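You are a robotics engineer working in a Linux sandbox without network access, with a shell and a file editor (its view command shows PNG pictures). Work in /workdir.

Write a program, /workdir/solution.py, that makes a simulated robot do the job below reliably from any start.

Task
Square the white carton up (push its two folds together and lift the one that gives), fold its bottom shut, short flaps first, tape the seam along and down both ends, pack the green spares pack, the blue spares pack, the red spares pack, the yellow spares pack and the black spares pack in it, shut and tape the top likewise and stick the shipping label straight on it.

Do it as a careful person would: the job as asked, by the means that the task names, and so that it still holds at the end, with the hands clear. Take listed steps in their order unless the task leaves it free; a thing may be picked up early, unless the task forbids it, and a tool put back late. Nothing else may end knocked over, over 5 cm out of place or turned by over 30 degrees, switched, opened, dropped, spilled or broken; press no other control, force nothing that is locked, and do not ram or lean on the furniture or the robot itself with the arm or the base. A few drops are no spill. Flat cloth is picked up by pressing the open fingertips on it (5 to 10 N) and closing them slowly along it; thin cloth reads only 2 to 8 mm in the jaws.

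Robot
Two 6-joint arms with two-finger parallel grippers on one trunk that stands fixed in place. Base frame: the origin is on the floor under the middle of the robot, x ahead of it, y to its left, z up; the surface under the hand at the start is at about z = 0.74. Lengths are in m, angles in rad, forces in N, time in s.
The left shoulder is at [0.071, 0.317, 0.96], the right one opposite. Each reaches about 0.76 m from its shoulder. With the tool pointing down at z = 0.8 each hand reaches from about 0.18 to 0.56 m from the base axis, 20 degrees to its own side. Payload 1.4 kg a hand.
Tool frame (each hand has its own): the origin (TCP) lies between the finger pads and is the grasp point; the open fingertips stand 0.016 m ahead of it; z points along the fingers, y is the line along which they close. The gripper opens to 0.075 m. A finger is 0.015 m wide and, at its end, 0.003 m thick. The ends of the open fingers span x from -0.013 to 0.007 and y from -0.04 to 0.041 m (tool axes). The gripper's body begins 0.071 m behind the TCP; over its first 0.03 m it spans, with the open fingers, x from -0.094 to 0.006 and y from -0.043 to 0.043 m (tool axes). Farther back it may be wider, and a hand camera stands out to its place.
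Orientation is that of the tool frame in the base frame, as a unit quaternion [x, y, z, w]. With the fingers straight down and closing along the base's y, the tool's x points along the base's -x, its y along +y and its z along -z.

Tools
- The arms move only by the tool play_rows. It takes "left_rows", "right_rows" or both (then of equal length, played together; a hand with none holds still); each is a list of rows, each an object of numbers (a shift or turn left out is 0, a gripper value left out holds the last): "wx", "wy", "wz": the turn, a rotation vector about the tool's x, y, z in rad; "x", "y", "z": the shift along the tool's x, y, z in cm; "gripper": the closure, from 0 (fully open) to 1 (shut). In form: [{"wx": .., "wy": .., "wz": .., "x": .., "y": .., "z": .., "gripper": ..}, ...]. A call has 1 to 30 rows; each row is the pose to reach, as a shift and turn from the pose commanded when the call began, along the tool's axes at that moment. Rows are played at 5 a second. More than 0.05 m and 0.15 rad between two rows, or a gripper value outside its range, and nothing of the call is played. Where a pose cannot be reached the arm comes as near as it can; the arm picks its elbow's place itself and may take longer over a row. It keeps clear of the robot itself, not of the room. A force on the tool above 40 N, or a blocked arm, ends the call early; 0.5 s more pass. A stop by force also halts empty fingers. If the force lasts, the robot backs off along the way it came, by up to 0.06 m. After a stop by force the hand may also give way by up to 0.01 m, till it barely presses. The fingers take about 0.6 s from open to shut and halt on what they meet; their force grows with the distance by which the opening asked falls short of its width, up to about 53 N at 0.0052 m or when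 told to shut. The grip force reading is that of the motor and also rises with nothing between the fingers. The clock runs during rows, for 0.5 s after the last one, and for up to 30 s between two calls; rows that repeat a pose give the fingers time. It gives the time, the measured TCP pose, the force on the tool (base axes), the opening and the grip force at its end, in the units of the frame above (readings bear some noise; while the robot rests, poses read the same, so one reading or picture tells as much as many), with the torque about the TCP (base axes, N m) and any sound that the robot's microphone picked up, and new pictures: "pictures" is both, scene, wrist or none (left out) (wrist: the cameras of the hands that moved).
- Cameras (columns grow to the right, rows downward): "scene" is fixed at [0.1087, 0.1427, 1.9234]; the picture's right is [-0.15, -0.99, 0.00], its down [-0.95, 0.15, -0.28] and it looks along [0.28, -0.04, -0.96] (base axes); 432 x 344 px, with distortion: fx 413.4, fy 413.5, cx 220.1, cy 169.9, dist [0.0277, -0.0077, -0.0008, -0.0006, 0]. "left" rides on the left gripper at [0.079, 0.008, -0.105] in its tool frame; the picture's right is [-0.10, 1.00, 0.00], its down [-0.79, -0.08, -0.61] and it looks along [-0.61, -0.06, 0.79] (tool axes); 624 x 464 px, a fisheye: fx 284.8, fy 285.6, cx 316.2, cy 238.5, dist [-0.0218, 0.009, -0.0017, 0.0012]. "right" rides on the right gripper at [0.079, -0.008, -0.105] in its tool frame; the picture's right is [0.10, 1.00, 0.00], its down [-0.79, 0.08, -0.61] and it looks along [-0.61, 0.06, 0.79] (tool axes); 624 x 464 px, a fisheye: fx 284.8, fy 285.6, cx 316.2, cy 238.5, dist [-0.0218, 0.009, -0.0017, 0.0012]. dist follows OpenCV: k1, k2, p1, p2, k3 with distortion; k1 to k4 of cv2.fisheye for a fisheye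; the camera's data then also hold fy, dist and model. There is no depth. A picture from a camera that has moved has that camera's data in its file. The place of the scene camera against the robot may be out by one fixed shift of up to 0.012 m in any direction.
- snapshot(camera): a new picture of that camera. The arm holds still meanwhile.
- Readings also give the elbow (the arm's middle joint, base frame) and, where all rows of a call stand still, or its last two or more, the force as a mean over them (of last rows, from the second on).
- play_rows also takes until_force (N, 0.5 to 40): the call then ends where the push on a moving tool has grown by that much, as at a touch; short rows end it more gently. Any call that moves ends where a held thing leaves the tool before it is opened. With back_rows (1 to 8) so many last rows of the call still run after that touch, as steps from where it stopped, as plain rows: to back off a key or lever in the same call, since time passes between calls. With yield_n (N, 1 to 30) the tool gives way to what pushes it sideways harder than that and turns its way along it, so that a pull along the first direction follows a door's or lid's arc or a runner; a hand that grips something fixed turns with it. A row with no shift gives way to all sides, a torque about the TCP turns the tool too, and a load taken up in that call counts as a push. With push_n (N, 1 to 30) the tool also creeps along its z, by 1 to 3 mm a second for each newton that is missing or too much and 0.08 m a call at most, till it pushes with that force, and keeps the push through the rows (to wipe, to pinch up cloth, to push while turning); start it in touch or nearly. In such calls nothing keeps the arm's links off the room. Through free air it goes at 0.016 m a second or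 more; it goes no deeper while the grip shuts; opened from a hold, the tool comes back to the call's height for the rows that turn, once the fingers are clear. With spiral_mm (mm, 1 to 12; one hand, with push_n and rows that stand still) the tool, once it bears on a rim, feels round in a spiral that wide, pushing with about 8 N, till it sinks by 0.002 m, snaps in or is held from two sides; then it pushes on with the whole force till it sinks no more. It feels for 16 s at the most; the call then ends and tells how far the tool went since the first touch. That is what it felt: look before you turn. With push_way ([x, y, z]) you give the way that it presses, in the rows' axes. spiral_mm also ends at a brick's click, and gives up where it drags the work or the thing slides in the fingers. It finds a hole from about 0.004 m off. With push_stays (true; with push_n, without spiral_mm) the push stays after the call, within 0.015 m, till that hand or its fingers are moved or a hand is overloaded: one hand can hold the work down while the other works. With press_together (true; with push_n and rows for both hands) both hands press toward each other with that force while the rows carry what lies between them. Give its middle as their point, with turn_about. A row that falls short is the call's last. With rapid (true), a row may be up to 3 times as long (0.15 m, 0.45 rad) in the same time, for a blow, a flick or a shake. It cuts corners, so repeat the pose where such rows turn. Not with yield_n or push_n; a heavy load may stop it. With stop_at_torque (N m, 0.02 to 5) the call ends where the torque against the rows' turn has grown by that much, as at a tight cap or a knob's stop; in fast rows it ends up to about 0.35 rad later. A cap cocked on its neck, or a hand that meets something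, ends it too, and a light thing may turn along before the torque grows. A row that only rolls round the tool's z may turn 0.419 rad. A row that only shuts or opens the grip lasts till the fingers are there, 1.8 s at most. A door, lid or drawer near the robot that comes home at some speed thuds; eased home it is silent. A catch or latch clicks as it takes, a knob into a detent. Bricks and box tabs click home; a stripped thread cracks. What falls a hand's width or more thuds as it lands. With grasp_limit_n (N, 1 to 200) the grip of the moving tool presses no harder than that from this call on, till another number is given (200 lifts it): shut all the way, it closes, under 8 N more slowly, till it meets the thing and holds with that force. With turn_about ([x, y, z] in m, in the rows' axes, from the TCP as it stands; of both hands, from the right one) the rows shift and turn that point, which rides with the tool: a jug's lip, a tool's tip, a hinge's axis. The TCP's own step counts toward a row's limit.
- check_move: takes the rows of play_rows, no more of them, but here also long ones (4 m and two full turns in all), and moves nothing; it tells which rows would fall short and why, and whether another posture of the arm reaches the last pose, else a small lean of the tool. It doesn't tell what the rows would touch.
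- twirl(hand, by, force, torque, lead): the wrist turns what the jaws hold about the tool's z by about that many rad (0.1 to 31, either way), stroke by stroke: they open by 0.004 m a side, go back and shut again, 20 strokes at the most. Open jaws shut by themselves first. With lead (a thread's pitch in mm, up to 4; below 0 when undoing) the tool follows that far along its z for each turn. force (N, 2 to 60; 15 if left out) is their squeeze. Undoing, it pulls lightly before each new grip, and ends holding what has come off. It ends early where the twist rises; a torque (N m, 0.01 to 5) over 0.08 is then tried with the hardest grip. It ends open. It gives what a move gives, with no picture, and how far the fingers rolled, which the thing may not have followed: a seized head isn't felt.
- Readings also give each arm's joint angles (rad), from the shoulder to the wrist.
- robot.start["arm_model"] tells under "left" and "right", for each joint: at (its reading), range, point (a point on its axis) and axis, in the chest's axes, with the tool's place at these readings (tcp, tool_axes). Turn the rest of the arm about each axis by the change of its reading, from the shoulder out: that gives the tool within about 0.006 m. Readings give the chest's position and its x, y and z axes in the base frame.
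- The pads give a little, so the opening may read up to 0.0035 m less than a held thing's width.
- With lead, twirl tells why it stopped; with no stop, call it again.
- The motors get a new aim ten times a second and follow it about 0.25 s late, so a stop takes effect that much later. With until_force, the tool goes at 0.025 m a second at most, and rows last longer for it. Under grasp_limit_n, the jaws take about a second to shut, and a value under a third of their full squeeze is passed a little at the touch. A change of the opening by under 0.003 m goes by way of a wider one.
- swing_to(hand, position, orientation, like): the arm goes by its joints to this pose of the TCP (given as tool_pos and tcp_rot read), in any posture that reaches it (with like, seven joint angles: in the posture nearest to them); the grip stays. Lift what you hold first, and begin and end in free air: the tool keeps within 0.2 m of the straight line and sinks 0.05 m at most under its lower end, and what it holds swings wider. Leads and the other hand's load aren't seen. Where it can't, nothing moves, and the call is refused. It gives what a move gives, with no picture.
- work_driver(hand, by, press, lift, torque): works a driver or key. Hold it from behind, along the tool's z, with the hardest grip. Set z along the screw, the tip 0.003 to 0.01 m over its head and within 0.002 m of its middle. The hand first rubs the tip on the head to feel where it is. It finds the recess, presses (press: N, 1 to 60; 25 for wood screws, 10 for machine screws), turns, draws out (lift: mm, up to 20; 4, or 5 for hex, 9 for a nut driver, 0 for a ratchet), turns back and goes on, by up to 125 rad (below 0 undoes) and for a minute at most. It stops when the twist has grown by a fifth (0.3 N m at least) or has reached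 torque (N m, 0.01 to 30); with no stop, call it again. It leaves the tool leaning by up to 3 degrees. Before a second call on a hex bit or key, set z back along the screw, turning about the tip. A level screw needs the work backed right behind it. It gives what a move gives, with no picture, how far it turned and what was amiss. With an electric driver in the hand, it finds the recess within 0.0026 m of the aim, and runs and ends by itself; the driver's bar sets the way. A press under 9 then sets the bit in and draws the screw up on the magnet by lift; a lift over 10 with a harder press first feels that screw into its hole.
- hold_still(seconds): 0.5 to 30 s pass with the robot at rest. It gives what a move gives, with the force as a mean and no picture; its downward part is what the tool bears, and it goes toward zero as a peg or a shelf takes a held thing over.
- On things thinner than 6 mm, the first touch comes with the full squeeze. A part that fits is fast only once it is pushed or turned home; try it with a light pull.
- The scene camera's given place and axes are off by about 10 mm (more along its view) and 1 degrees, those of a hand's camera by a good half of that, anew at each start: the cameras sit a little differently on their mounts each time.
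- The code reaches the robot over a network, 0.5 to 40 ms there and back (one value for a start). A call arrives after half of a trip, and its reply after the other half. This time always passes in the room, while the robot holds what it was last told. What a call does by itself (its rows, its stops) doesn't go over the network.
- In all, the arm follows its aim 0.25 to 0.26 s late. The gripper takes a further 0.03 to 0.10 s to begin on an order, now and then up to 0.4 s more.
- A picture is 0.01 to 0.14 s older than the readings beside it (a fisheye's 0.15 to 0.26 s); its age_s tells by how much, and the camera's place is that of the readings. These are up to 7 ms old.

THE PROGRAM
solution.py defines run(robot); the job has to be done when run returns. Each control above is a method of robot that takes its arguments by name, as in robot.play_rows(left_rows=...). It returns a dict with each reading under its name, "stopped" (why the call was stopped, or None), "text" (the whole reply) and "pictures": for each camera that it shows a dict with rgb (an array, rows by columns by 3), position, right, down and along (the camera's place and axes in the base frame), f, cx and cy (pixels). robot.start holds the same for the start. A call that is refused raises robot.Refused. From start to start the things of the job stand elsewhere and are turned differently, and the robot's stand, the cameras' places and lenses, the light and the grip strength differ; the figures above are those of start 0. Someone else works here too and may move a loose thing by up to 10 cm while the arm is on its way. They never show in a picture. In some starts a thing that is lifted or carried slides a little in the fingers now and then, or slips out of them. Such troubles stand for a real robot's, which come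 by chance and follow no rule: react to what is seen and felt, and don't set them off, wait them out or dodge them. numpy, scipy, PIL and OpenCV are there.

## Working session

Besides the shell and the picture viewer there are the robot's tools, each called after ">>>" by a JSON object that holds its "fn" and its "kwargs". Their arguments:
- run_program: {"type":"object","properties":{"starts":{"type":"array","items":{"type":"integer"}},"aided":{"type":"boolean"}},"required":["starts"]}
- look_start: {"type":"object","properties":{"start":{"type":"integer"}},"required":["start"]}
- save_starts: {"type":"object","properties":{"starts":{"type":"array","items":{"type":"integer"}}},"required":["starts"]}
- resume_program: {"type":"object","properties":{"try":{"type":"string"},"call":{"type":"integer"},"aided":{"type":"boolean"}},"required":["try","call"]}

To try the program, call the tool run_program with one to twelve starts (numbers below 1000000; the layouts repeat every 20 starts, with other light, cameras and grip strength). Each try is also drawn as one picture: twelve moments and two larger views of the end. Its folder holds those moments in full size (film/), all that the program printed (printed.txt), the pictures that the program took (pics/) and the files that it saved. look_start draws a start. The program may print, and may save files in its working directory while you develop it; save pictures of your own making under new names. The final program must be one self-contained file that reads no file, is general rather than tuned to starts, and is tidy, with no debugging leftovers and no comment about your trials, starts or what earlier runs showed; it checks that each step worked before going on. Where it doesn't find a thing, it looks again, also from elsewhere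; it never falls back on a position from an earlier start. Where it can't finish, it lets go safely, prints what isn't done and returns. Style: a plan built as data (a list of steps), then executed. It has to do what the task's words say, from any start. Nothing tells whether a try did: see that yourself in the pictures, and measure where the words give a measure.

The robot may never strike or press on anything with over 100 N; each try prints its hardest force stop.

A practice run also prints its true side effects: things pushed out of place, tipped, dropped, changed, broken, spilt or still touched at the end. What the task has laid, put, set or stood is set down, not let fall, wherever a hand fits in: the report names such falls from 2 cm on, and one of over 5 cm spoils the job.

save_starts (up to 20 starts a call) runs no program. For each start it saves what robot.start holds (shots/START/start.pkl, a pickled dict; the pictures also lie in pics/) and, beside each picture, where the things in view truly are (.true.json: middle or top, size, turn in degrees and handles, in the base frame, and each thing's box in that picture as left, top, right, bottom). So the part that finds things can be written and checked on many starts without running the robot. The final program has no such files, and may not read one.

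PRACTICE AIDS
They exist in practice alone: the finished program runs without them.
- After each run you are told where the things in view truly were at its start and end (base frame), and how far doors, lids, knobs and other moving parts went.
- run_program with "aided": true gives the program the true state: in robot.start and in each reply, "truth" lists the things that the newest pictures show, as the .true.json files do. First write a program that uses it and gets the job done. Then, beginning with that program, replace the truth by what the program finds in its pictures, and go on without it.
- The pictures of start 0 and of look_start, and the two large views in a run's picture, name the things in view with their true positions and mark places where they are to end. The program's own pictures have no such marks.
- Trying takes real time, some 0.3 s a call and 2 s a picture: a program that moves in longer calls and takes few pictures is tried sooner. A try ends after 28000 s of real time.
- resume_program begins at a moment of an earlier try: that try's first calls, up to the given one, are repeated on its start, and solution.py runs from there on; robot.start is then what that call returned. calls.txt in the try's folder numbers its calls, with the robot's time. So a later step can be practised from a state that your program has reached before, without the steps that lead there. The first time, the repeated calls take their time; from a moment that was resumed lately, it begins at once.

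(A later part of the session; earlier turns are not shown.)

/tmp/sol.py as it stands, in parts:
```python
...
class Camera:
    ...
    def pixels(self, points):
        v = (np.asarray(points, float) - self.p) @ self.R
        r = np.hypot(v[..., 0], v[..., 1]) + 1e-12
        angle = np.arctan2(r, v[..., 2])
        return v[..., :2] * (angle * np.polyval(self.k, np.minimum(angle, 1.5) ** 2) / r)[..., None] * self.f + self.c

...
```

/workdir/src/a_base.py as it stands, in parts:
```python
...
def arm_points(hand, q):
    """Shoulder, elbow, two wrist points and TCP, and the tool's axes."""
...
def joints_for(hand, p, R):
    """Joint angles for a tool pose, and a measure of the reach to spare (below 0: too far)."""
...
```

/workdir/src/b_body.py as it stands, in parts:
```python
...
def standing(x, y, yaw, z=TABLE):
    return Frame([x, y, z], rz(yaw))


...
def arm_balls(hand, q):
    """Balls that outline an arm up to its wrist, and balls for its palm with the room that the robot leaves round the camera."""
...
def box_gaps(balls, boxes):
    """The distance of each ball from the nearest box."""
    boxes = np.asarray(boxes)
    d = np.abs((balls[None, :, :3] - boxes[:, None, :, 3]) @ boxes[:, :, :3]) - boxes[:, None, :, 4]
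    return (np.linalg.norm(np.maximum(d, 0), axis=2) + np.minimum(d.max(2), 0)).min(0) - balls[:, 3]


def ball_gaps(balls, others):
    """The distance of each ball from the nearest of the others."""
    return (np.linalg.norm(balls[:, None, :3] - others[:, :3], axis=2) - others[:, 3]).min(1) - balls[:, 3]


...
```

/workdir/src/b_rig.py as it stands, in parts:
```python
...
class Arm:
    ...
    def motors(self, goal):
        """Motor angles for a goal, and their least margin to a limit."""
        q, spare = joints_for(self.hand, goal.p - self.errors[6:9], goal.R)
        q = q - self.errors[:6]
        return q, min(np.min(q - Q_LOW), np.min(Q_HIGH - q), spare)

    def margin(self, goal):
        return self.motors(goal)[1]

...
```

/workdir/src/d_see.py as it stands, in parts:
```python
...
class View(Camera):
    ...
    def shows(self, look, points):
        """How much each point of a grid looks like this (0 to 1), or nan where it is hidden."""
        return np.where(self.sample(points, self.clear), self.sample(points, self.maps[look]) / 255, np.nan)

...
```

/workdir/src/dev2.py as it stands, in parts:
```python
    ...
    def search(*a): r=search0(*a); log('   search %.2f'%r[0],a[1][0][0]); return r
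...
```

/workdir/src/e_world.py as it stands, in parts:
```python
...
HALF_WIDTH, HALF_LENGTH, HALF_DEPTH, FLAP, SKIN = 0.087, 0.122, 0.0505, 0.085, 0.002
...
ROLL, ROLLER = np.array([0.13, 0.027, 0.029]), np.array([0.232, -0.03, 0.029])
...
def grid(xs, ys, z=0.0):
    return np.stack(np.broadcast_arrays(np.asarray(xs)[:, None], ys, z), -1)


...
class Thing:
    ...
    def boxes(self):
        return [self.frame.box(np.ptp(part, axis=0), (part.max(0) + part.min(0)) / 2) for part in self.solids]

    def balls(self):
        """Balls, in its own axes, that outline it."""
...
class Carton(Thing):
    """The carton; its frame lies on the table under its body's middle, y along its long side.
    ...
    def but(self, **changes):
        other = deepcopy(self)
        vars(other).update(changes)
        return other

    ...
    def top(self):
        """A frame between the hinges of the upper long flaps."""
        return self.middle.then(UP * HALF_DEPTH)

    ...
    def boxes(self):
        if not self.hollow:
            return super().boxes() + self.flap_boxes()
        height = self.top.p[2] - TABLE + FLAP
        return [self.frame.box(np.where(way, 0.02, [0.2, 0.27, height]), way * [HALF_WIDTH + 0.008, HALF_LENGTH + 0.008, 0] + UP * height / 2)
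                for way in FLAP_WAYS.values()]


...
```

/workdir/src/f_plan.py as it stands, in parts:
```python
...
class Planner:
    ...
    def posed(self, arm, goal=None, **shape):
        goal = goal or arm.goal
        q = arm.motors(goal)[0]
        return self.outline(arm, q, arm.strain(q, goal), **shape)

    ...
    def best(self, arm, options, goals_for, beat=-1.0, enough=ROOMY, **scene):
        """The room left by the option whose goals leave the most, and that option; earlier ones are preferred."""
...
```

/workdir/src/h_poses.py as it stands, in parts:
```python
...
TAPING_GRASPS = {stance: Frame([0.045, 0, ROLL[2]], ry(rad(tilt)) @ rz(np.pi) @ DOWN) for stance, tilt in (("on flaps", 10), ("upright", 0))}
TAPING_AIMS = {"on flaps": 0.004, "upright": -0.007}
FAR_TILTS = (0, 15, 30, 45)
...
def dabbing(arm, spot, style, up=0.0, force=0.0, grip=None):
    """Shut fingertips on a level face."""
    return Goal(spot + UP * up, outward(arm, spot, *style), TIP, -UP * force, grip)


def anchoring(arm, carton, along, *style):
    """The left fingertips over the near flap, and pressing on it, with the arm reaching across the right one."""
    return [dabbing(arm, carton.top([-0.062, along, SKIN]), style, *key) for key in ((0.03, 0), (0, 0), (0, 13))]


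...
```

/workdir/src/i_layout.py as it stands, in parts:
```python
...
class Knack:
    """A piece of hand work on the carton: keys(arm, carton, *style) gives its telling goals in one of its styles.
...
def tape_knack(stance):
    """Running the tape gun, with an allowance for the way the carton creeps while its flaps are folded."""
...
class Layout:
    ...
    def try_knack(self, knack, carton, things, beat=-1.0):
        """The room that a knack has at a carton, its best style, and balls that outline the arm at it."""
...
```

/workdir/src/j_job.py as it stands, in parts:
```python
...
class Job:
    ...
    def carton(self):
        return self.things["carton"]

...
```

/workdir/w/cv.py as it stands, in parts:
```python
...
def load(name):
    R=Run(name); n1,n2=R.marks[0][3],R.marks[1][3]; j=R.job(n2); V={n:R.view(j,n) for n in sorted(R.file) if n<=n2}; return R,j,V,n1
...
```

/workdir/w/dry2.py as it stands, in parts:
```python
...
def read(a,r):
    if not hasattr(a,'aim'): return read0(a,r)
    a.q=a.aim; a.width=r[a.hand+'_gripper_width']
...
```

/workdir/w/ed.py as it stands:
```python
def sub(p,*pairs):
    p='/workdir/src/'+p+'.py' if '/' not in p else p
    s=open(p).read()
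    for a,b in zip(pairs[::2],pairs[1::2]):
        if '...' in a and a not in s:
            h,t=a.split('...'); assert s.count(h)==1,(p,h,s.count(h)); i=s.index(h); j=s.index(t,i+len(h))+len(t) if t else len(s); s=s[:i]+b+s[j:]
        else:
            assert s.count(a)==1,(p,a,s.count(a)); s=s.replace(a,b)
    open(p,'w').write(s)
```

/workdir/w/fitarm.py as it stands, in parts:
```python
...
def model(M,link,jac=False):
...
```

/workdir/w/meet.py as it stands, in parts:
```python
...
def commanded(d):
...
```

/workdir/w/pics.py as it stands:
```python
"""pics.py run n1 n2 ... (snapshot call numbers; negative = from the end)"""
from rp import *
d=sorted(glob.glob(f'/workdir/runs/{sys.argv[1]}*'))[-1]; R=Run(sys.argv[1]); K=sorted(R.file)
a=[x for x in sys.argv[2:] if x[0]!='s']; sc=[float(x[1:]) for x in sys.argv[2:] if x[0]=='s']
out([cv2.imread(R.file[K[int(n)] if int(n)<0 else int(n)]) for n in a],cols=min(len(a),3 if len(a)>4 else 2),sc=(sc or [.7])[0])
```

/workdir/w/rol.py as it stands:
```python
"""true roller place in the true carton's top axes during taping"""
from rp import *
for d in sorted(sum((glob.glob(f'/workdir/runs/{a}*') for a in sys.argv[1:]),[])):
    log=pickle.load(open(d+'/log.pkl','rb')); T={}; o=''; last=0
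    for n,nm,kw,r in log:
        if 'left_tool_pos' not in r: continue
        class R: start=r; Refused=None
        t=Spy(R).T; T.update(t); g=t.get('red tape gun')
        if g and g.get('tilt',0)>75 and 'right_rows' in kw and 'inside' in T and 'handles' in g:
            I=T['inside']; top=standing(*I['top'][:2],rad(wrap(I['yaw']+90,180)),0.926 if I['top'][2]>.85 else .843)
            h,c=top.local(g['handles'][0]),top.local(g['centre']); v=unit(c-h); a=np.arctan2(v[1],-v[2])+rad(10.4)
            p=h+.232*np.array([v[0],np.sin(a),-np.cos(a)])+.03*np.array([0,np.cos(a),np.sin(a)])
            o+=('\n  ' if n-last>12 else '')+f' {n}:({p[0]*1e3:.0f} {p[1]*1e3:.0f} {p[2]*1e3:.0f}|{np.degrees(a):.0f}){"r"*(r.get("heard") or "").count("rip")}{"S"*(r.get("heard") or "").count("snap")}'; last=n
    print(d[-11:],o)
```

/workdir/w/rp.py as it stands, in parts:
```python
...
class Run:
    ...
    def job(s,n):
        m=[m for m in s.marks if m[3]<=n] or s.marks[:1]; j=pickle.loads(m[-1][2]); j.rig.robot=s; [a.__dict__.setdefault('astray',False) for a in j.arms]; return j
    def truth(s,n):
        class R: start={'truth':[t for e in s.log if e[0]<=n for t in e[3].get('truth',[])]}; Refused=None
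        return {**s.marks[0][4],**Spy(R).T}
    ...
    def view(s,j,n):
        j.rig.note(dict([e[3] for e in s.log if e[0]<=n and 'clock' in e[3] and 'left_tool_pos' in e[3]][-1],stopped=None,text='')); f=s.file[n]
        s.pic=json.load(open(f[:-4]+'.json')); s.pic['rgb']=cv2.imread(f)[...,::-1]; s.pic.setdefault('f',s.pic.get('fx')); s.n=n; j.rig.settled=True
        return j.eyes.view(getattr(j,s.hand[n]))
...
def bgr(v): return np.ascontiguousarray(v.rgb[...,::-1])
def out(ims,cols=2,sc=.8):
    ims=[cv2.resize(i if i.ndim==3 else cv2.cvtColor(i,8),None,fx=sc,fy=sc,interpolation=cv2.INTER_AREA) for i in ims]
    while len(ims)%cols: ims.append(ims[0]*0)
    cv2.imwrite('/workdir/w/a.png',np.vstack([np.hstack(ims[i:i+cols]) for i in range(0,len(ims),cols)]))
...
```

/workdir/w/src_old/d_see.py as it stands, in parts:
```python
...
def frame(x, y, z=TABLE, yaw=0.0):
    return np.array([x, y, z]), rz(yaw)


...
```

```bash
cd /workdir/w; cat > fitarm4.py <<'E'
from fitarm import *
def trial(seed):
    rng=np.random.default_rng(seed)
    I=[(0,0,0,-.198,.038),(0,0,0,-.132,.038),(0,0,0,-.066,.038),(0,0,0,-.02,.042),(1,0,0,0,.048),(1,-.055,0,.035,.05)]+[(1,-.055,0,z,.04) for z in (.08,.115,.15,.185,.215,.245)]+[(2,-.062,0,-.027,.034),(2,-.067,0,-.003,.034),(3,-CRANK,0,-.18,.035),(3,-CRANK,0,-.11,.03),(3,.095,0.01,-.12,.018)]
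    link=np.array([i[0] for i in I]); M0=np.array([i[1:] for i in I]); best=(9,None); W=np.tile([.3,.3,.3,.5],(len(I),1)); W[[0,1,-2]]=3; W[-1,3]=10; W=W.ravel()
    for it in range(40):
        M=(M0 if best[1] is None else best[1])+rng.normal(0,.012,M0.shape)*(rng.random((len(M0),1))<.3)*[1,1,1,.3]
        r=least_squares(lambda x:np.r_[model(x.reshape(-1,4),link)[0],W*(x-M0.ravel())],M.ravel(),lambda x:np.r_[model(x.reshape(-1,4),link,1),np.diag(W)],max_nfev=25)
        if r.cost<best[0]: best=(r.cost,r.x.reshape(-1,4))
    return best[0],best[1],link
if __name__=='__main__':
    from multiprocessing import Pool
    res=Pool(2).map(trial,range(4)); print([round(r[0]*1e4,1) for r in res]); c,M,link=min(res,key=lambda r:r[0]); g,i,j=model(M,link)
    print(np.percentile(g,[0,2,16,50,84,98,100])*1000)
    for k in range(len(M)): print(link[k],M[k],(i==k).sum(),(j==k).sum())
E
python fitarm4.py; grep -n "PALM\b\|\[:7\]\|\[2:\]\|arm_balls\|PALM_END" ../src/[a-n]_*.py | cut -c1-60
```

```text
[np.float64(31.8), np.float64(33.1), np.float64(31.8), np.float64(31.6)]
[-16.003  -6.648  -2.976  -0.138   2.784   7.107  10.125]
0 [ 0.     0.    -0.198  0.038] 0 0
0 [-0.002 -0.    -0.132  0.036] 11 0
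0 [-0.    -0.015 -0.056  0.039] 52 1
0 [-0.006  0.002 -0.005  0.044] 32 0
1 [-0.012 -0.027 -0.003  0.046] 9 24
1 [-0.067 -0.017  0.04   0.045] 0 162
1 [-0.06   0.012  0.09   0.042] 2 28
1 [-0.065  0.031  0.117  0.038] 0 12
1 [-0.047 -0.004  0.149  0.031] 14 26
1 [-0.059 -0.001  0.175  0.045] 23 83
1 [-0.059 -0.002  0.196  0.047] 69 39
1 [-0.054 -0.015  0.237  0.04 ] 89 8
2 [-0.059  0.01  -0.018  0.045] 0 105
2 [-0.055 -0.039  0.023  0.037] 4 6
3 [-0.042 -0.003 -0.189  0.036] 32 0
3 [-0.044  0.001 -0.11   0.03 ] 4 1
3 [ 0.088  0.009 -0.122  0.018] 159 5
../src/b_body.py:7:PALM = np.array([[x, y, -0.082, 0.011] fo
../src/b_body.py:48:    return np.r_[finger, finger * [1, -1
../src/b_body.py:51:def arm_balls(hand, q):
../src/b_body.py:59:    palm = Frame(tcp, R).balls(PALM)
../src/f_plan.py:8:FINGERS, PALM_END = slice(12, 32), 44
../src/f_plan.py:21:        limbs, palm = arm_balls(arm.hand
../src/f_plan.py:39:            balls = whole[:-len(PALM)]
../src/f_plan.py:40:            body = np.delete(balls[:PALM
../src/f_plan.py:42:            least = min(box_gaps(balls[2
../src/f_plan.py:43:                        ball_gaps(balls[
../src/g_eyes.py:25:        view.hide_balls(np.r_[own[:7], o
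```

```bash
cd /workdir/w; cat > e5.py <<'E'
from ed import sub
sub('b_body','''

class Frame:''','''

# Balls that outline the upper arm and the forearm, from the elbow, and the wrist's housing, from the knuckle.
LIMBS = [np.array(balls) / 1000 for balls in (
    [[0, 0, -264, 55], [0, 0, -198, 38], [-2, 0, -132, 37], [0, -12, -56, 40], [-6, 2, -5, 48]],
    [[-12, -27, -3, 46], [-67, -17, 40, 45], [-60, 12, 90, 42], [-65, 31, 117, 38], [-50, -4, 140, 34], [-59, -1, 175, 45], [-59, -2, 196, 47], [-54, -15, 237, 40]],
    [[-59, 10, -18, 45], [-60, -20, 5, 37]])]


class Frame:''','''    """Balls that outline an arm up to its wrist,...0.033]], palm
''','''    """Balls that outline an arm up to its wrist, and balls for its palm with the room that the robot leaves round it."""
    (_, elbow, _, knuckle, tcp), R = arm_points(hand, q)
    frames = [Frame(joint, rz(q[0]) @ ry(pitch)) for joint, pitch in zip((elbow, elbow, knuckle), np.cumsum(q[1:4]))]
    return np.vstack([frame.balls(balls) for frame, balls in zip(frames, LIMBS)]), Frame(tcp, R).balls(PALM + [0, 0, 0, 0.005])
''')
sub('f_plan','FINGERS, PALM_END = slice(12, 32), 44','UPPER_ARM, FINGERS, PALM_END = slice(8), slice(15, 35), 47','balls[:7]','balls[UPPER_ARM]')
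sub('g_eyes','own[:7]','own[UPPER_ARM]')
E
python e5.py; sed -i 's/B\[:44\]/B[:PALM_END]/g' dry2.py; cat > q.py <<'E'
from rp import *
np.set_printoptions(precision=1,suppress=True,linewidth=150)
D=pickle.load(open('meet.pkl','rb'))
g=np.array([ball_gaps(np.vstack(arm_balls('left',(a+b)/2)),np.vstack(arm_balls('right',r))).min() for a,b,r in D if b is not None]); print(np.percentile(g,[0,2,16,50,84,98,100])*1000)
import meet
for d in ('094_start64','094_start67','094_start58','094_start60'):
    o=[]
    for n,rows,rep,rd in meet.commanded('/workdir/runs/'+d):
        m=re.search(r'row (\d+): the arm would meet the other',rep['text']); G=lambda c:ball_gaps(*[np.vstack(arm_balls(h,joints_for(h,*c[h])[0])) for h in SIDE]).min()*1000
        g=G(rows[int(m[1])-1]) if m else min(map(G,rows[::-2]))
        if m or g<10: o.append(f'{n}:{g:.0f}'+'!'*bool(m))
    print(d,*o)
E
python q.py
```

```text
[-20.1 -13.   -5.3  -1.    2.6   7.9  16.9]
094_start64 256:2! 258:-3 259:7 301:3! 303:-2 304:8 305:8 346:3 347:3 553:3 554:3
094_start67 258:5 259:-6 261:-1 262:6 304:5! 346:8 347:1! 349:-3 350:8 390:9 391:4 392:-2
094_start58 460:10 461:10 510:6 511:6
094_start60 252:7 253:0
```

```bash
cd /workdir/w; cat > anc8.py <<'E'
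import os; os.environ['OMP_NUM_THREADS']=os.environ['OPENBLAS_NUM_THREADS']='1'
from rp import *
import f_plan,h_poses
f_plan.ROOMY=.05
j=Run('094_start67').job(238); L,R=j.arms; L.errors[:]=0; R.errors[:]=0
def keys(arm,carton,across,along,*style):
    g=[dabbing(arm,carton.top([across,along,SKIN]),style,*key) for key in ((0,13),(.03,0))]
    return g+[g[0].but(push=[0,4.8,-13])]
def one(a):
    stance,tilt,x,y,yaw=a
    h_poses.TAPING_GRASPS[stance]=Frame([0.045, 0, ROLL[2]], ry(rad(tilt)) @ rz(np.pi) @ DOWN); TAPE[stance]=tape_knack(stance)
    c=Carton(standing(x,y,rad(yaw)),stance,shut=90); o=f'{a} gun {j.layout.try_knack(TAPE[stance],c,{})[0]*1000:.0f}'
    for across in (-.062,-.075,.062):
        K=Knack('left','',keys,product([across],(-.04,-.01,0.02,0.045,.07),range(10,51,5),range(-20,41,15),(-100,-75,-50,-25,0,50,100)),beside=ANCHOR.beside,enough=.05)
        r,s,_=j.layout.try_knack(K,c,{},0); o+=f' | {r*1000:.0f} {s}'
    return o
from multiprocessing import Pool
for r in Pool(2).map(one,[('on flaps',t,*p) for t in (10,20) for p in ((.47,-.03,8),(.45,-.05,2),(.47,-.09,-2),(.45,0,8))]+[('upright',t,*p) for t in (0,10) for p in ((.49,-.09,-1),(.47,-.05,6))]): print(r)
E
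time python anc8.py
```

```text
('on flaps', 10, 0.47, -0.03, 8) gun -4 | 16 (-0.062, 0.02, 25, 25, -50) | 20 (-0.075, 0.045, 20, 25, -50) | 0 None
('on flaps', 10, 0.45, -0.05, 2) gun -5 | 15 (-0.062, -0.04, 25, 10, -100) | 17 (-0.075, -0.04, 20, 10, -100) | 0 None
('on flaps', 10, 0.47, -0.09, -2) gun 11 | 14 (-0.062, -0.01, 25, 10, -50) | 14 (-0.075, -0.01, 20, 10, -75) | 0 None
('on flaps', 10, 0.45, 0, 8) gun -37 | 18 (-0.062, -0.04, 25, 25, -75) | 19 (-0.075, -0.01, 15, 25, -100) | 0 None
('on flaps', 20, 0.47, -0.03, 8) gun -5 | 22 (-0.062, -0.04, 35, 10, -50) | 17 (-0.075, -0.04, 35, 10, -50) | 0 None
('on flaps', 20, 0.45, -0.05, 2) gun -11 | 16 (-0.062, -0.04, 25, 10, -75) | 14 (-0.075, 0.045, 10, 25, -75) | 2 (0.062, -0.01, 45, 40, -100)
('on flaps', 20, 0.47, -0.09, -2) gun -10 | 15 (-0.062, -0.01, 25, 10, -50) | 10 (-0.075, -0.04, 30, -5, -50) | 0 None
('on flaps', 20, 0.45, 0, 8) gun -8 | 23 (-0.062, -0.04, 35, 10, -50) | 18 (-0.075, -0.01, 15, 25, -100) | 3 (0.062, -0.01, 45, 40, -100)
('upright', 0, 0.49, -0.09, -1) gun -14 | 23 (-0.062, -0.01, 30, -5, -25) | 22 (-0.075, -0.01, 30, -5, -25) | 0 None
('upright', 0, 0.47, -0.05, 6) gun -4 | 26 (-0.062, -0.04, 35, -5, -25) | 26 (-0.075, -0.04, 35, -5, -25) | 1 (0.062, -0.04, 50, 25, -50)
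('upright', 10, 0.49, -0.09, -1) gun -24 | 17 (-0.062, -0.01, 30, -5, -25) | 17 (-0.075, -0.04, 30, -5, -50) | 0 None
('upright', 10, 0.47, -0.05, 6) gun -22 | 25 (-0.062, -0.04, 40, -5, -25) | 24 (-0.075, -0.04, 35, -5, -25) | 2 (0.062, -0.04, 50, 25, -50)
real	0m42.794s
user	1m8.960s
sys	0m15.437s
```

```bash
cd /workdir/w; cat > q.py <<'E'
exec(open('anc8.py').read().split('def one')[0])
c=Carton(standing(.47,-.03,rad(8)),'on flaps',shut=90); K=TAPE['on flaps']
for g in K.keys(R,c):
    B=j.planner.posed(R,g,**K.shape)[:-12]; body=np.delete(B[:PALM_END],FINGERS,0)
    print('m%.2f trunk %.3f(%d) self %.3f box %.3f'%(R.margin(g),box_gaps(B[2:],TRUNK).min(),box_gaps(B[2:],TRUNK).argmin()+2,ball_gaps(B[FINGERS.start:],B[UPPER_ARM]).min(),box_gaps(body,c.boxes()).min()),np.round(R.motors(g)[0],2))
def one(a):
    stance,x,y,yaw=a
    c=Carton(standing(x,y,rad(yaw)),stance,shut=90); o=f'{a}'
    K=Knack('left','',keys,product([-.075],(-.07,-.01,0.045,.1),range(50,91,10),range(-60,61,15),range(-120,121,30)),beside=ANCHOR.beside,enough=.05)
    r,s,_=j.layout.try_knack(K,c,{},-.03); return o+f' | {r*1000:.0f} {s}'
from multiprocessing import Pool
for r in Pool(2).map(one,[('on flaps',*p) for p in ((.47,-.03,8),(.47,-.09,-2),(.5,-.12,-6))]+[('upright',*p) for p in ((.49,-.09,-1),)]): print(r)
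E
python q.py
```

```text
m-0.03 trunk 0.085(2) self 0.151 box 0.102 [ 1.2   1.36  0.24 -0.19  0.95 -1.12]
m0.06 trunk 0.089(2) self 0.148 box 0.085 [ 1.2   1.27  0.53 -0.4   0.95 -1.09]
m0.15 trunk 0.089(2) self 0.144 box 0.065 [ 1.2   1.27  0.7  -0.57  0.95 -1.09]
m0.58 trunk 0.104(2) self 0.137 box 0.052 [ 1.15  0.95  1.16 -0.8   0.95 -0.74]
m0.23 trunk 0.098(2) self 0.142 box 0.114 [ 1.18  1.08  0.8  -0.63  1.01 -0.55]
m0.36 trunk 0.135(2) self 0.120 box 0.073 [ 0.05  0.02  2.55 -1.17 -0.05  0.19]
m0.68 trunk 0.133(2) self 0.137 box 0.093 [ 0.12 -0.18  2.37 -0.79  0.03  0.26]
m0.53 trunk 0.135(2) self 0.125 box 0.047 [ 0.51 -0.02  2.42 -1.    0.46  0.49]
m0.67 trunk 0.127(6) self 0.130 box 0.075 [ 0.86  0.15  2.05 -0.86  0.71 -0.15]
m0.65 trunk 0.107(4) self 0.138 box 0.062 [ 1.18  0.86  1.27 -0.69  0.88 -1.19]
('on flaps', 0.47, -0.03, 8) | 3 (-0.075, -0.07, 50, -15, 0)
('on flaps', 0.47, -0.09, -2) | -14 (-0.075, -0.07, 50, -30, 0)
('on flaps', 0.5, -0.12, -6) | -20 (-0.075, -0.07, 90, 60, -120)
('upright', 0.49, -0.09, -1) | 4 (-0.075, -0.07, 50, -30, 0)
```

```bash
cd /workdir/w; cat > e5.py <<'E'
from ed import sub
sub('i_layout','''ANCHOR = Knack("left", "hold the carton down", lambda *where: anchoring(*where)[::-2],
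               product((0.02, 0.045), (28, 30, 26, 32, 24, 34, 22), (20, 10, 30, 0, -10), (-55, -25)),''','''ANCHOR = Knack("left", "hold the carton down", lambda *where: [goal.but(push=goal.push - Y * goal.push[2] / 4) for goal in anchoring(*where)[::-2]],
               product((-0.01, -0.04, 0.025), (27, 31, 23, 35, 19), (10, 22, -3), (-50, -25, -75, -100)),''','TAPE_DOWN[3:4]), enough=0.013)','TAPE_DOWN[3:4]), enough=0.02)')
sub('h_poses','[-0.062, along, SKIN]','[-0.065, along, SKIN]')
E
python e5.py; cat st.py; python st.py 094_start6 | cut -c1-160 | grep -v start; python rol.py 094 | cut -c1-250
```

```text
from rp import *
def one(r):
    R=Run(r); j=R.job(9999); j2=pickle.loads(R.marks[2][2]); j.things=j2.things; j=j2; o=r+str(np.degrees(j.right.errors[:6]).round())
    for name in ('bottom','top'):
        t=time.time(); j.layout.choose_station(name,{'gun':j.things['gun']}); C=j.layout.stations[name]; t=time.time()-t
        m=[min(map(j.right.margin,taping(C,w))) for w in (TAPE_START,TAPE_UP,TAPE_ON,TAPE_DOWN,TAPE_CUT)]
        o+=f'\n  {name} {C.frame.p[:2]} {np.degrees(C.frame.yaw):.0f} {t:.0f}s m{np.round(m,2)} '
        for k in STATIONS[name][1]:
            room=j.layout.try_knack(k,C,j.layout.fixtures())[0]
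            if room<.015: o+=f'{k.what.split()[0]}-{k.what.split()[-1]}:{room*1e3:.0f} '
    return o
if __name__=='__main__':
    from multiprocessing import Pool
    for o in Pool(2).imap(one,[os.path.basename(d) for a in sys.argv[1:] for d in sorted(glob.glob(f'/workdir/runs/{a}*'))]): print(o)
  bottom [ 0.47 -0.02] 10 4s m[0.27 0.45 0.57 0.34 0.54] pinch-flap:6 hold-flaps:15 hold-down:10 
  top [ 0.49 -0.1 ] 0 3s m[0.18 0.34 0.4  0.39 0.42] pinch-flap:9 hold-down:13 clamp-carton:2 
  bottom [ 0.47 -0.06] 4 2s m[0.33 0.5  0.62 0.37 0.54] pinch-flap:11 hold-flaps:14 
  top [ 0.47 -0.1 ] 0 2s m[0.23 0.33 0.42 0.41 0.44] pinch-flap:3 pinch-flap:7 hold-down:10 clamp-carton:4 
  bottom [ 0.47 -0.04] 10 1s m[0.36 0.54 0.68 0.47 0.63] pinch-flap:10 hold-down:12 
  top [ 0.49 -0.08] 4 2s m[0.3  0.46 0.51 0.36 0.53] pinch-flap:12 clamp-carton:9 clamp-carton:13 
  bottom [ 0.47 -0.04] 10 4s m[0.36 0.54 0.68 0.48 0.63] pinch-flap:2 hold-down:14 
  top [ 0.49 -0.1 ] 0 4s m[0.29 0.42 0.48 0.34 0.5 ] run-gun:9 pinch-flap:11 hold-down:12 clamp-carton:7 clamp-carton:7 
  bottom [ 0.45 -0.06] 4 1s m[0.35 0.44 0.56 0.37 0.47] pinch-flap:12 pinch-flap:7 
  top [ 0.47 -0.1 ] 0 2s m[0.25 0.33 0.38 0.37 0.4 ] pinch-flap:10 pinch-flap:6 fold-flap:12 hold-down:15 clamp-carton:-3 
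  bottom [ 0.47 -0.04] 10 4s m[0.32 0.51 0.64 0.52 0.57] pinch-flap:8 hold-down:9 
  top [ 0.49 -0.1 ] 0 2s m[0.23 0.38 0.43 0.4  0.45] run-gun:10 pinch-flap:14 clamp-carton:12 clamp-carton:8 
  bottom [ 0.47 -0.02] 10 5s m[0.3  0.47 0.6  0.31 0.52] run-gun:10 pinch-flap:12 hold-flaps:13 hold-down:12 
  top [ 0.49 -0.1 ] 0 4s m[0.21 0.35 0.42 0.4  0.43] run-gun:8 pinch-flap:13 pinch-flap:11 hold-flaps:14 clamp-carton:7 clamp-carton:15 
  bottom [ 0.47 -0.1 ] 0 2s m[0.39 0.48 0.61 0.42 0.52] pinch-flap:14 pinch-flap:-2 hold-down:13 
  top [ 0.47 -0.1 ] 0 4s m[0.31 0.36 0.41 0.32 0.43] run-gun:10 pinch-flap:6 pinch-flap:-2 clamp-carton:-12 
094_start57 
094_start58 
   222:(-1 -172 -62|11) 223:(1 -143 -65|15) 224:(2 -78 17|16)rrrr 225:(3 26 15|33)rr 229:(5 89 19|-43)rrr 230:(6 87 20|-62) 233:(-2 132 -33|-53)rr 234:(-3 137 -63|-53) 237:(10 237 -45|-15)S
   450:(-11 -166 -59|11) 451:(-11 -144 -65|13)r 452:(-11 -71 16|16)rrrrS 453:(-13 28 14|32)rr 456:(-15 96 18|-43) 457:(-16 99 17|-61) 460:(-21 132 -27|-55)rS 461:(-17 142 -61|-54) 464:(-12 244 -39|-15)S
   500:(-7 -167 -68|10) 501:(4 -143 -69|13)r 502:(4 -68 15|17)rrrS 503:(4 33 13|33)rr 506:(3 94 18|-43)rrr 507:(2 87 19|-63) 510:(-4 133 -37|-53)rr 511:(-5 138 -63|-53)rS 514:(-9 242 -46|-15)S
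094_start60 
   242:(0 -178 -62|10) 243:(2 -143 -63|15) 244:(1 -85 16|15)rr 245:(-0 21 14|32)rrr 249:(1 82 19|-43)rrr 250:(1 86 20|-62) 253:(-7 132 -29|-54)rr 254:(-7 135 -61|-53)r 257:(5 232 -40|-16)S
   479:(-12 -172 -61|10) 480:(-9 -143 -63|13)r 481:(-10 -77 16|16)rrrrrS 482:(-6 25 15|32)rr 485:(-9 89 18|-43)rrr 486:(-8 93 18|-61) 489:(-5 133 -24|-55)rr 490:(-4 139 -54|-54)rrS 493:(-4 237 -34|-16)S
094_start61 
094_start62 
   240:(24 -105 192|33) 241:(2 -163 -53|10) 242:(1 -141 -59|13) 243:(2 -80 16|14)rrrr 244:(5 27 15|31)rr 248:(7 92 19|-43)rrr 249:(9 97 18|-61) 253:(1 134 -18|-57)rr 254:(4 142 -49|-55)r 257:(19 238 -32|-17)S
   453:(-2 -183 -60|10) 454:(1 -183 -58|10) 455:(-2 -142 -57|16)r 456:(1 -93 15|15)rrrS 457:(2 10 13|31)rr 460:(-1 72 18|-44)rrr 461:(-1 78 18|-61) 464:(5 134 -27|-52)rr 465:(5 135 -55|-53)rrS 468:(6 225 -33|-16)S
094_start63 
   243:(1 -169 -59|10) 244:(1 -169 -58|10) 245:(1 -141 -60|14) 246:(1 -79 16|15)rrrr 247:(-0 24 16|32)rr 251:(3 89 19|-43)rrr 252:(2 94 18|-61) 255:(-3 133 -25|-56)rr 256:(-2 138 -57|-54)r 259:(12 242 -33|-15)S
   446:(-6 -169 -53|10) 447:(-6 -168 -57|10) 448:(-6 -141 -58|14)r 449:(-7 -78 15|15)rrrrS 450:(-5 25 14|32)rr 453:(-5 89 18|-43)rrr 454:(-5 93 19|-61) 457:(-5 134 -25|-55)rr 458:(-3 142 -54|-53)rrS 461:(2 243 -33|-15)S
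094_start64 
   246:(-1 -178 -58|9) 247:(-1 -143 -62|14) 248:(1 -84 16|15)rrrr 249:(-0 22 16|32)rr 252:(3 82 20|-44)rrr 253:(4 88 19|-62) 256:(-1 135 8|-57)r
   291:(-5 -173 -60|10) 292:(-5 -143 -64|13) 293:(-2 -82 16|15)rrrr 294:(-2 26 15|32)rr 297:(2 87 20|-44)rrr 298:(2 93 18|-63) 301:(-1 138 -2|-56)r
   336:(-5 -171 -62|9) 337:(-6 -144 -65|13) 338:(-2 -78 17|15)rrrr 339:(-0 28 15|32)rr 342:(6 87 20|-44)rrr 343:(7 91 19|-63) 346:(-0 132 -26|-56)rr 347:(-3 136 -57|-55)r 350:(13 238 -41|-16)S
   543:(-7 -167 -61|10) 544:(-5 -143 -65|12)r 545:(-3 -76 14|15)rrrrrS 546:(-5 28 13|31)rr 549:(-6 93 17|-44)rrr 550:(-5 95 18|-63) 553:(-8 134 -27|-56)rr 554:(-6 141 -60|-55)rrS 557:(-0 241 -41|-17)S
094_start65 
   230:(9 -170 -58|10) 231:(8 -141 -59|14) 232:(5 -76 16|15)rrrr 233:(6 29 16|32)rr 237:(8 91 19|-43)rrr 238:(7 96 19|-62) 241:(0 135 -27|-55)rr 242:(0 139 -56|-55)r 245:(15 241 -37|-15)S
094_start66 
   232:(4 -172 -57|10) 233:(3 -143 -60|14) 234:(4 -81 17|15)rrrr 235:(2 22 17|32)rr 239:(8 83 19|-43)rrr 240:(6 88 20|-61) 243:(4 132 -25|-55)rr 244:(2 137 -56|-53)r 247:(16 235 -37|-15)S
   461:(-6 -170 -54|10) 462:(-5 -170 -54|10) 463:(-6 -143 -58|13)r 464:(-7 -79 16|15)rrrrS 465:(-7 21 13|31)rr 468:(-4 91 18|-43)rrr 469:(-5 95 18|-61) 472:(-4 133 -24|-55)rr 473:(-3 140 -54|-54)rrS 476:(3 242 -35|-15)S
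094_start67 
   249:(11 -179 -61|10) 250:(10 -144 -61|15) 251:(14 -87 16|15)rr 252:(12 19 16|32)rrr 255:(0 81 19|-44)rrr 256:(0 84 19|-62) 259:(-0 92 19|-65)
   295:(13 -247 -14|12) 296:(9 -175 -59|10) 297:(7 -144 -62|15) 298:(11 -85 16|15)rrr 299:(10 19 14|32)rrr 302:(-0 81 18|-44)rrr 303:(1 85 18|-62)
   337:(9 -179 -58|9) 338:(11 -144 -62|14) 339:(12 -82 17|16)rrr 340:(8 21 15|32)rr 343:(3 81 18|-43)rrr 344:(3 85 19|-62) 347:(3 101 19|-63)r
   382:(14 -176 -59|9) 383:(14 -144 -63|14) 384:(16 -82 16|15)rr 385:(14 23 15|32)rr 388:(4 82 19|-44)rrr 389:(2 88 19|-62) 392:(-0 109 18|-61)r
```

```bash
cd /workdir/w; cat rol2.py; python rol2.py 094 | cut -c1-250 | head -30
```

```text
from rp import *
for d in sorted(sum((glob.glob(f'/workdir/runs/{a}*') for a in sys.argv[1:]),[])):
    RR=Run(os.path.basename(d)); j=RR.job(9999); T={}; o=''; last=0; tr=open(d+'/trace.txt').read()
    est=[(int(m[0]),float(m[1]),float(m[2]),float(m[3])) for m in re.findall(r'#(\d+) misfit \S+ \D+ \d+ \[ *(\S+) +(\S+) *\] (\S+)',tr)]
    for n,nm,kw,r in RR.log:
        if 'left_tool_pos' not in r: continue
        class R: start=r; Refused=None
        t=Spy(R).T; T.update(t); g=t.get('red tape gun')
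        if g and g.get('tilt',0)>75 and 'right_rows' in kw and 'inside' in T and 'handles' in g:
            I=T['inside']; st='on flaps' if I['top'][2]>.85 else 'upright'; top=standing(*I['top'][:2],rad(wrap(I['yaw']+90,180)),0.926 if I['top'][2]>.85 else .843)
            h,c=top.local(g['handles'][0]),top.local(g['centre']); v=unit(c-h); j.right.read(r); H=Frame(*j.right.pose()); G=TAPING_GRASPS[st]
            hm,rm=top.local(H(G.local([0,0,.029]))),top.local(H(G.local(ROLLER)))
            if n-last>12: e=[e for e in est if e[0]<n][-1]; o+=f'\n  est {top.local([e[1],e[2],0])[0]*1e3:.0f} {e[3]-np.degrees(top.yaw):.1f}:'; k=0
            if k in (1,3,5,6,7): o+=f'  [read {rm[0]*1e3:.0f} h{(h-hm)[0]*1e3:+.0f} r{(h[0]+.232*v[0]-rm[0])*1e3:+.0f} F{r["right_contact_force"][1]:.0f}]'
            last=n; k+=1
    print(d[-11:],o)
094_start57 
094_start58 
  est -3 -0.7:  [read 1 h-9 r-1 F-7]  [read 3 h-12 r+0 F-1]  [read 11 h-13 r-4 F-4]  [read 5 h-16 r-7 F6]  [read 5 h-10 r-8 F-7]
  est -1 0.3:  [read -6 h-7 r-5 F-9]  [read -7 h-7 r-6 F-2]  [read -6 h-10 r-10 F-5]  [read -9 h-13 r-11 F3]  [read -8 h-7 r-9 F1]
  est -1 0.3:  [read 3 h-8 r+1 F-9]  [read 3 h-9 r+0 F-2]  [read 4 h-11 r-2 F-4]  [read 1 h-14 r-5 F1]  [read 1 h-8 r-6 F-10]
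094_start60 
  est 0 -0.6:  [read 4 h-7 r-2 F-7]  [read 8 h-7 r-8 F-1]  [read 8 h-6 r-6 F-4]  [read 4 h-9 r-10 F7]  [read 3 h-4 r-9 F-8]
  est 0 -1.3:  [read -7 h-4 r-2 F-8]  [read -3 h-4 r-3 F-1]  [read -4 h-3 r-4 F-6]  [read -1 h-8 r-4 F6]  [read 1 h-3 r-5 F-10]
094_start61 
094_start62 
  est -1 -1.0:  [read 0 h-3 r+2 F-0]  [read 4 h-5 r-2 F-3]  [read 4 h-1 r+2 F-4]  [read 5 h-1 r+4 F-6]  [read 1 h-4 r+0 F5]
  est 2 0.2:  [read -3 h+1 r+3 F-0]  [read -2 h-0 r+3 F-2]  [read -7 h+2 r+6 F-4]  [read -7 h+4 r+6 F-4]  [read 1 h-1 r+4 F6]
094_start63 
  est -1 -0.8:  [read 4 h-3 r-4 F0]  [read 4 h-5 r-4 F-2]  [read 5 h-2 r-3 F-4]  [read 5 h-2 r-3 F-4]  [read 2 h-6 r-5 F8]
  est 1 -0.5:  [read -5 h-1 r-1 F0]  [read -5 h-2 r-2 F-3]  [read -4 h-1 r-1 F-4]  [read -4 h-1 r-0 F-5]  [read -2 h-5 r-3 F8]
094_start64 
  est -3 -0.7:  [read 1 h-3 r-2 F-7]  [read 3 h-4 r-3 F-2]  [read 7 h-1 r-2 F-4]  [read 4 h-1 r-5 F-0]
  est -5 -1.0:  [read -4 h-3 r-1 F-7]  [read -1 h-4 r-1 F-2]  [read 5 h-1 r-3 F-5]  [read 3 h-1 r-4 F-0]
  est -5 -1.9:  [read -3 h-0 r-2 F-8]  [read 2 h-1 r-3 F-2]  [read 9 h-0 r-2 F-6]  [read 4 h-3 r-4 F4]  [read 2 h+3 r-5 F-7]
  est -1 0.1:  [read -6 h-1 r+1 F-10]  [read -4 h-1 r-0 F-1]  [read -6 h+2 r+1 F-5]  [read -6 h-3 r-2 F2]  [read -4 h+3 r-2 F-9]
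094_start65 
  est -1 -0.2:  [read 5 h-1 r+3 F-7]  [read 5 h-2 r+1 F-0]  [read 7 h-2 r-1 F-4]  [read 2 h-6 r-2 F6]  [read 1 h-0 r-1 F-6]
094_start66 
  est -1 -0.7:  [read 1 h-4 r+2 F-6]  [read 3 h-3 r-1 F-1]  [read 7 h-1 r-1 F-5]  [read 5 h-5 r-2 F6]  [read 4 h+0 r-2 F-8]
  est 0 -0.6:  [read -6 h-4 r+1 F1]  [read -6 h-5 r-1 F-1]  [read -7 h-2 r+3 F-4]  [read -6 h-1 r+2 F-5]  [read -5 h-5 r+0 F2]
094_start67 
  est 4 0.3:  [read 10 h-3 r+0 F-8]  [read 13 h-3 r-1 F-1]  [read -1 h+0 r+1 F-4]  [read -1 h-0 r+1 F7]
  est 2 -0.3:  [read 8 h-0 r+0 F0]  [read 12 h-2 r-2 F-2]  [read -2 h+2 r+1 F-3]  [read -3 h+4 r+4 F-4]
  est 5 0.2:  [read 11 h-3 r-0 F-9]  [read 11 h-3 r-3 F-1]  [read 5 h-1 r-2 F-4]  [read 4 h+1 r-2 F-6]
  est 5 0.6:  [read 11 h-2 r+2 F-6]  [read 12 h-2 r+2 F-1]  [read 0 h+2 r+2 F-5]  [read -2 h+1 r+1 F2]
```

```bash
cd /workdir/w; python rol.py 092 | python -c "
import sys,re
for l in sys.stdin:
    m=re.findall(r'(\d+):\((-?\d+) ',l); print(l.strip()[4:] if not m else m[0][0]+': '+' '.join(x for _,x in m[1:-1]),end=' | ' if m else ' ')"
```

```text
start48 240: -7 -6 -0 4 4 -9 -8 | 494: 1 3 4 8 8 4 2 | start49 232: -9 -8 -6 4 5 -14 -12 | 463: 15 11 9 15 12 3 5 | start50 310: -13 -7 -4 6 | start51 start52 303: -10 -6 -7 2 1 -10 -11 | start53 244: -3 2 5 13 13 -2 -1 -10 | start54 269: -9 -2 -2 6 6 -6 -4 | 499: 1 7 7 10 9 0 1 | start55 208: -15 -13 -24 -24 -21 -39 -40 | 311: -9 -5 -8 0 1 -16 -17 | start56 253: -5 -6 -3 1 5 6 -12 -12 | 512: 3 5 4 11 12 2 2 | start59 219: -10 -11 -5 1 0 | 
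```

```bash
cd /workdir/w; sed -i 's/TAPING_AIMS = {"on flaps": 0.004, "upright": -0.007}/TAPING_AIMS = {"on flaps": 0.003, "upright": -0.004}/' ../src/h_poses.py; for d in ../runs/09[24]*; do echo -n "${d: -2}:"; grep -o "taped [0-9.]*" $d/trace.txt | cut -c6- | tr -d '\n'; echo -n "; "; done; echo; grep -v "^ " ../runs/094_start66/trace.txt | sed -n '/^#8[89] \|^#9[01] /,/^#104 /p' | cut -c1-170 | head -12; grep "^ " ../runs/094_start66/trace.txt | sed -n '/#9[0-3] /p' | cut -c1-200; python pics.py 094_start66 93 s0.8; cat > q.py <<'E'
from rp import *
R=Run('094_start66')
for n in (80,91,93,94,98,103):
    T=R.truth(n); print(n,[(k,T[k]['centre'],T[k]['yaw'],T[k]['n']) for k in PACKS if k in ('blue','yellow','black')])
E
python q.py
```

```text
48: 1.00 1.00; 49: 1.00 1.00; 50:; 51:; 52: 1.00 0.00 0.00; 53:; 54: 1.00 1.00; 55: 0.00 0.00; 56: 1.00 1.00; 59:; 57:; 58: 1.00 0.00 0.00 1.00; 60: 1.00 1.00; 61:; 62: 1.00 0.28 1.00; 63: 1.00 1.00; 64: 0.00 0.00 1.00 1.00; 65: 1.00; 66: 1.00 1.00; 67: 0.00 0.00 0.00 0.00 0.00; 
#88 t=147 put:85 R e[4 0 0] F[ 0 -1 -2] w46.8 m0.25  
== 2 lay the tape gun ready  lab(+0 +1 +0.5)gre(+1 +1 -0.4)blu(+0 +4 +0.1)red(+1 +3 +0.6)yel(+1 +3 +0.4)bla(-3 -0 +1.1) gun(+8 +21 +1.0) bbf=0 fbf=0 lbf=0 lw=2 rbf=-0 rw=
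#89 t=155 rest:36 R e[1 1 0] F[-2  0 -2] w46.8 m0.22  
#90 t=157 take:62 L e[-3  1  0] F[0 0 1] w75.0 m0.78  
#93 t=160 take:64 L e[-11  -3  12] F[ 3 -8 38] w74.1 m0.88  
#94 t=161 take:65 L e[0 0 0] F[0 1 0] w2.1 m0.89  stopped in row 1 (left hand): the force on the tool passed its limit at 40 N (the readings are from after the stop); the
TROUBLE the move was stopped: stopped in row 1 (left hand): the force on the tool passed its limit at 40 N (the readings are from after the stop); the commanded pose is n
#96 t=163 let_go:114 L e[-1  0  0] F[0 1 2] w9.9 m0.89  
#97 t=166 let_go:115 L e[0 2 0] F[ 0  0 -2] w9.9 m0.72  
#99 t=168 rest:36 L e[ 3 -1 -2] F[ 0  0 -1] w9.9 m0.20 R e[0 1 0] F[-1  0  0] w46.8 m0.22  
#100 t=174 take:62 L e[-3 -2  3] F[1 0 1] w74.1 m0.78  
#103 t=179 take:63 L e[-2  1 -3] F[ 1 -1 -1] w74.1 m0.43  
80 [('blue', [0.3, 0.443, 0.756], -1.0, 0), ('yellow', [0.441, 0.417, 0.755], 158.0, 0), ('black', [0.621, 0.265, 0.752], 116.0, 0)]
91 [('blue', [0.3, 0.443, 0.756], -1.0, 0), ('yellow', [0.441, 0.417, 0.755], 158.0, 0), ('black', [0.621, 0.265, 0.752], 116.0, 0)]
93 [('blue', [0.335, 0.5, 0.756], 3.0, 0), ('yellow', [0.441, 0.417, 0.755], 158.0, 0), ('black', [0.621, 0.265, 0.752], 116.0, 0)]
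94 [('blue', [0.336, 0.49, 0.769], -7.0, 0), ('yellow', [0.441, 0.417, 0.755], 158.0, 0), ('black', [0.621, 0.265, 0.752], 116.0, 0)]
98 [('blue', [0.339, 0.51, 0.756], -8.0, 0), ('yellow', [0.441, 0.417, 0.755], 158.0, 0), ('black', [0.621, 0.265, 0.752], 116.0, 0)]
103 [('blue', [0.339, 0.51, 0.756], -8.0, 0), ('yellow', [0.441, 0.417, 0.755], 158.0, 0), ('black', [0.621, 0.265, 0.752], 116.0, 0)]Traceback (most recent call last):
  File "/workdir/w/pics.py", line 5, in <module>
    out([cv2.imread(R.file[K[int(n)] if int(n)<0 else int(n)]) for n in a],cols=min(len(a),3 if len(a)>4 else 2),sc=(sc or [.7])[0])
                    ~~~~~~^^^^^^^^^^^^^^^^^^^^^^^^^^^^^^^^^^^
KeyError: 93
```

View /workdir/w/a.png

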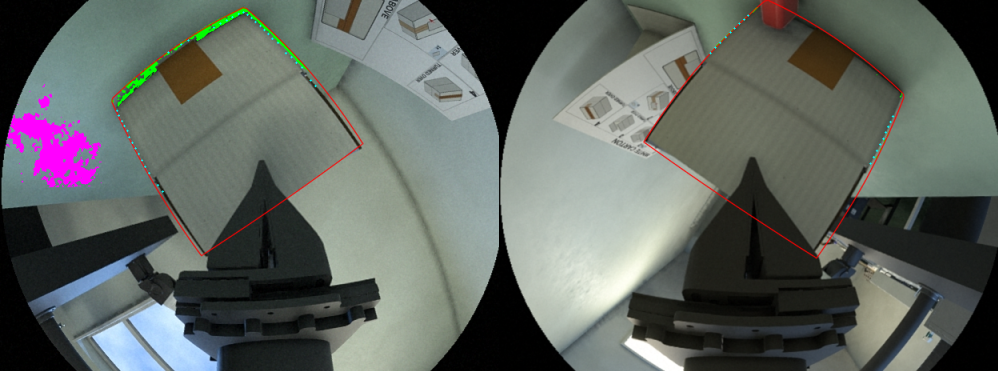

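```bash
cd /workdir; sed -n '/    def look/,/    def misfit/p' src/g_eyes.py | sed '/def calibrate/,/^$/d' | sed -n '1,14p;/def spot/,$p'
```

```text
    def look(self, arms, target, distance=0.32, slope=55, swing=0, spread=0.0):
        """Views of a point, or of one beside it for each hand, from about this far, this steeply and this much from the hand's own side."""
        changes = sorted(product((0, 1, 2, -1), (0, 1, -1, 2), (0, 1, -1, 2, -2), (0, 2, -2)), key=np.linalg.norm)
        options = [(distance + 0.04 * d, slope + 10 * s, swing + 20 * w, 20 * r) for d, s, w, r in changes]
        goals, partner = {}, () if len(arms) == 2 else None
        for arm in arms:
            aim = lambda *option: [self.planner.viewpoint(arm, target + Y * arm.side * spread, *option)]
            goals[arm] = aim(*self.planner.choose(arm, "look", options, aim, partner=partner))[0]
            partner = self.planner.posed(arm, goals[arm])
        self.planner.go(goals)
        return [self.view(arm) for arm in arms]

    def fingertips(self, views):
        """The pixels of a hand's open fingertips: the ends of what stays dark in all of its views."""
    def spot(self, thing, views, low, high, yaws=None):
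        """Place a thing where the views show it within an area; gives how well they do, or 0."""
        match, frame = search(views, thing.pattern, low, high, rad(thing.yaws if yaws is None else yaws))
        seen = thing.moved(frame)
        edges = match >= 0.48 and (fit(views, [seen], CLOSE)[0] if thing.outlines else 8)
        if edges < 8:
            return 0
        thing.frame = seen.frame
        return match * edges

    def find(self, arm, name):
        """Look for a thing, whichever way up, round its last place, from one side after another; gives the views that show it."""
        thing, last = self.things[name], self.things[name].frame
        for distance, slope, swing, within in ((0.28, 65, 0, 0.13), (0.38, 60, 40, 0.25), (0.4, 55, -30, 0.4)):
            views = self.look([arm], last(thing.centre), distance, slope, swing)
            scores = {guise: self.spot(guise, views, last.p[:2] - within, last.p[:2] + within) for guise in overturned(name) or [thing]}
            if max(scores.values()) > 9:
                vars(thing).update(vars(max(scores, key=scores.get)))
                return views
        raise Trouble(f"the {name} is not to be seen")

    def find_inside(self, arm, colour, levels):
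        """A pack as it lies in the open carton, on one of these levels, placed in the carton's axes; None if it is not there."""
        carton = self.things["carton"].frame
        for swing in (0, 60):
            views = self.look([arm], carton.p, 0.38, 80, swing)
            found = []
            for pack, level in product(overturned(colour), levels):
                pattern = [*pack.pattern[:2], ("not " + colour, pack.size[2], patch(*pack.size[:2] / 2 + 0.012, rim=0.006))]
                found.append((*search(views, [(look, height + level, points) for look, height, points in pattern],
                                      carton.p[:2] - [0.07, 0.11], carton.p[:2] + [0.07, 0.11], rad(range(0, 180, 10))), pack, level))
            match, frame, pack, level = max(found, key=lambda each: each[0])
            if match > 0.5:
                pack.frame = Frame(carton.local(frame.p) + UP * level, carton.R.T @ frame.R)
                return pack

    def confirm(self, arm, name):
        """See from where the hand is that a thing is still there, and exactly where."""
        thing = self.things[name]
        if not self.spot(thing, [self.view(arm)], thing.frame.p[:2] - 0.015, thing.frame.p[:2] + 0.015, np.degrees(thing.frame.yaw) + np.arange(-12, 13, 4)):
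            self.find(arm, name)
            raise Trouble(f"the {name} was not where it had been")

    def misfit(self, views, carton, slack=0.0):
```

```bash
cd /workdir/w; sed -n '/^#90 /,/^#93 /p' ../runs/094_start66/trace.txt | cut -c1-100; grep -B3 "taped 0.28" ../runs/094_start62/trace.txt | cut -c1-120; cat > q.py <<'E'
from rp import *
R=Run('094_start66'); ims=[cv2.imread(R.file[92])]
R=Run('094_start62'); j=R.job(485); print(j.carton.frame.p)
for n in (473,474):
    v=R.view(j,n); im=bgr(v); top=j.carton.top
    for pts in [grid([-0.006, 0.006], np.linspace(-0.115, 0.115, 47), SKIN)]+[grid([-0.006, 0.006], -np.linspace(0.008, 0.04, 9), way[1] * (HALF_LENGTH + SKIN))[..., [0, 2, 1]] for way in (Y, -Y)]:
        s=v.shows('tape',top(pts))
        for u,k in zip(v.pixels(top(pts)).reshape(-1,2),s.ravel()): cv2.circle(im,np.int32(u).tolist(),1,(0,255,0) if k>.4 else (0,0,255) if k<=.4 else (255,0,0),-1)
    ims.append(im)
out(ims,3,.7)
E
python q.py
```

```text
#90 t=157 take:62 L e[-3  1  0] F[0 0 1] w75.0 m0.78  
   search 0.87 blue
   fit [40.] 1
#93 t=160 take:64 L e[-11  -3  12] F[ 3 -8 38] w74.1 m0.88  
#473 t=962 put:85 R e[ 1  1 -1] F[ 2 -1 -1] w46.8 m0.33  
#474 t=966 locate:102 L e[-2 -3 -1] F[-1  0  1] w0.0 m0.25 R e[ 0  1 -3] F[ 4 -1  1] w46.8 m0.49  
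   fit [87.] 2   #477 misfit 0.000 upright 90 [ 0.486 -0.094] 2.0
   taped 0.28
[ 0.486 -0.091  0.74 ]Traceback (most recent call last):
  File "/workdir/w/q.py", line 5, in <module>
    v=R.view(j,n); im=bgr(v); top=j.carton.top
  File "/workdir/w/rp.py", line 17, in view
    j.rig.note(dict([e[3] for e in s.log if e[0]<=n and 'clock' in e[3] and 'left_tool_pos' in e[3]][-1],stopped=None,text='')); f=s.file[n]
                                                                                                                                   ~~~~~~^^^
KeyError: 473
```

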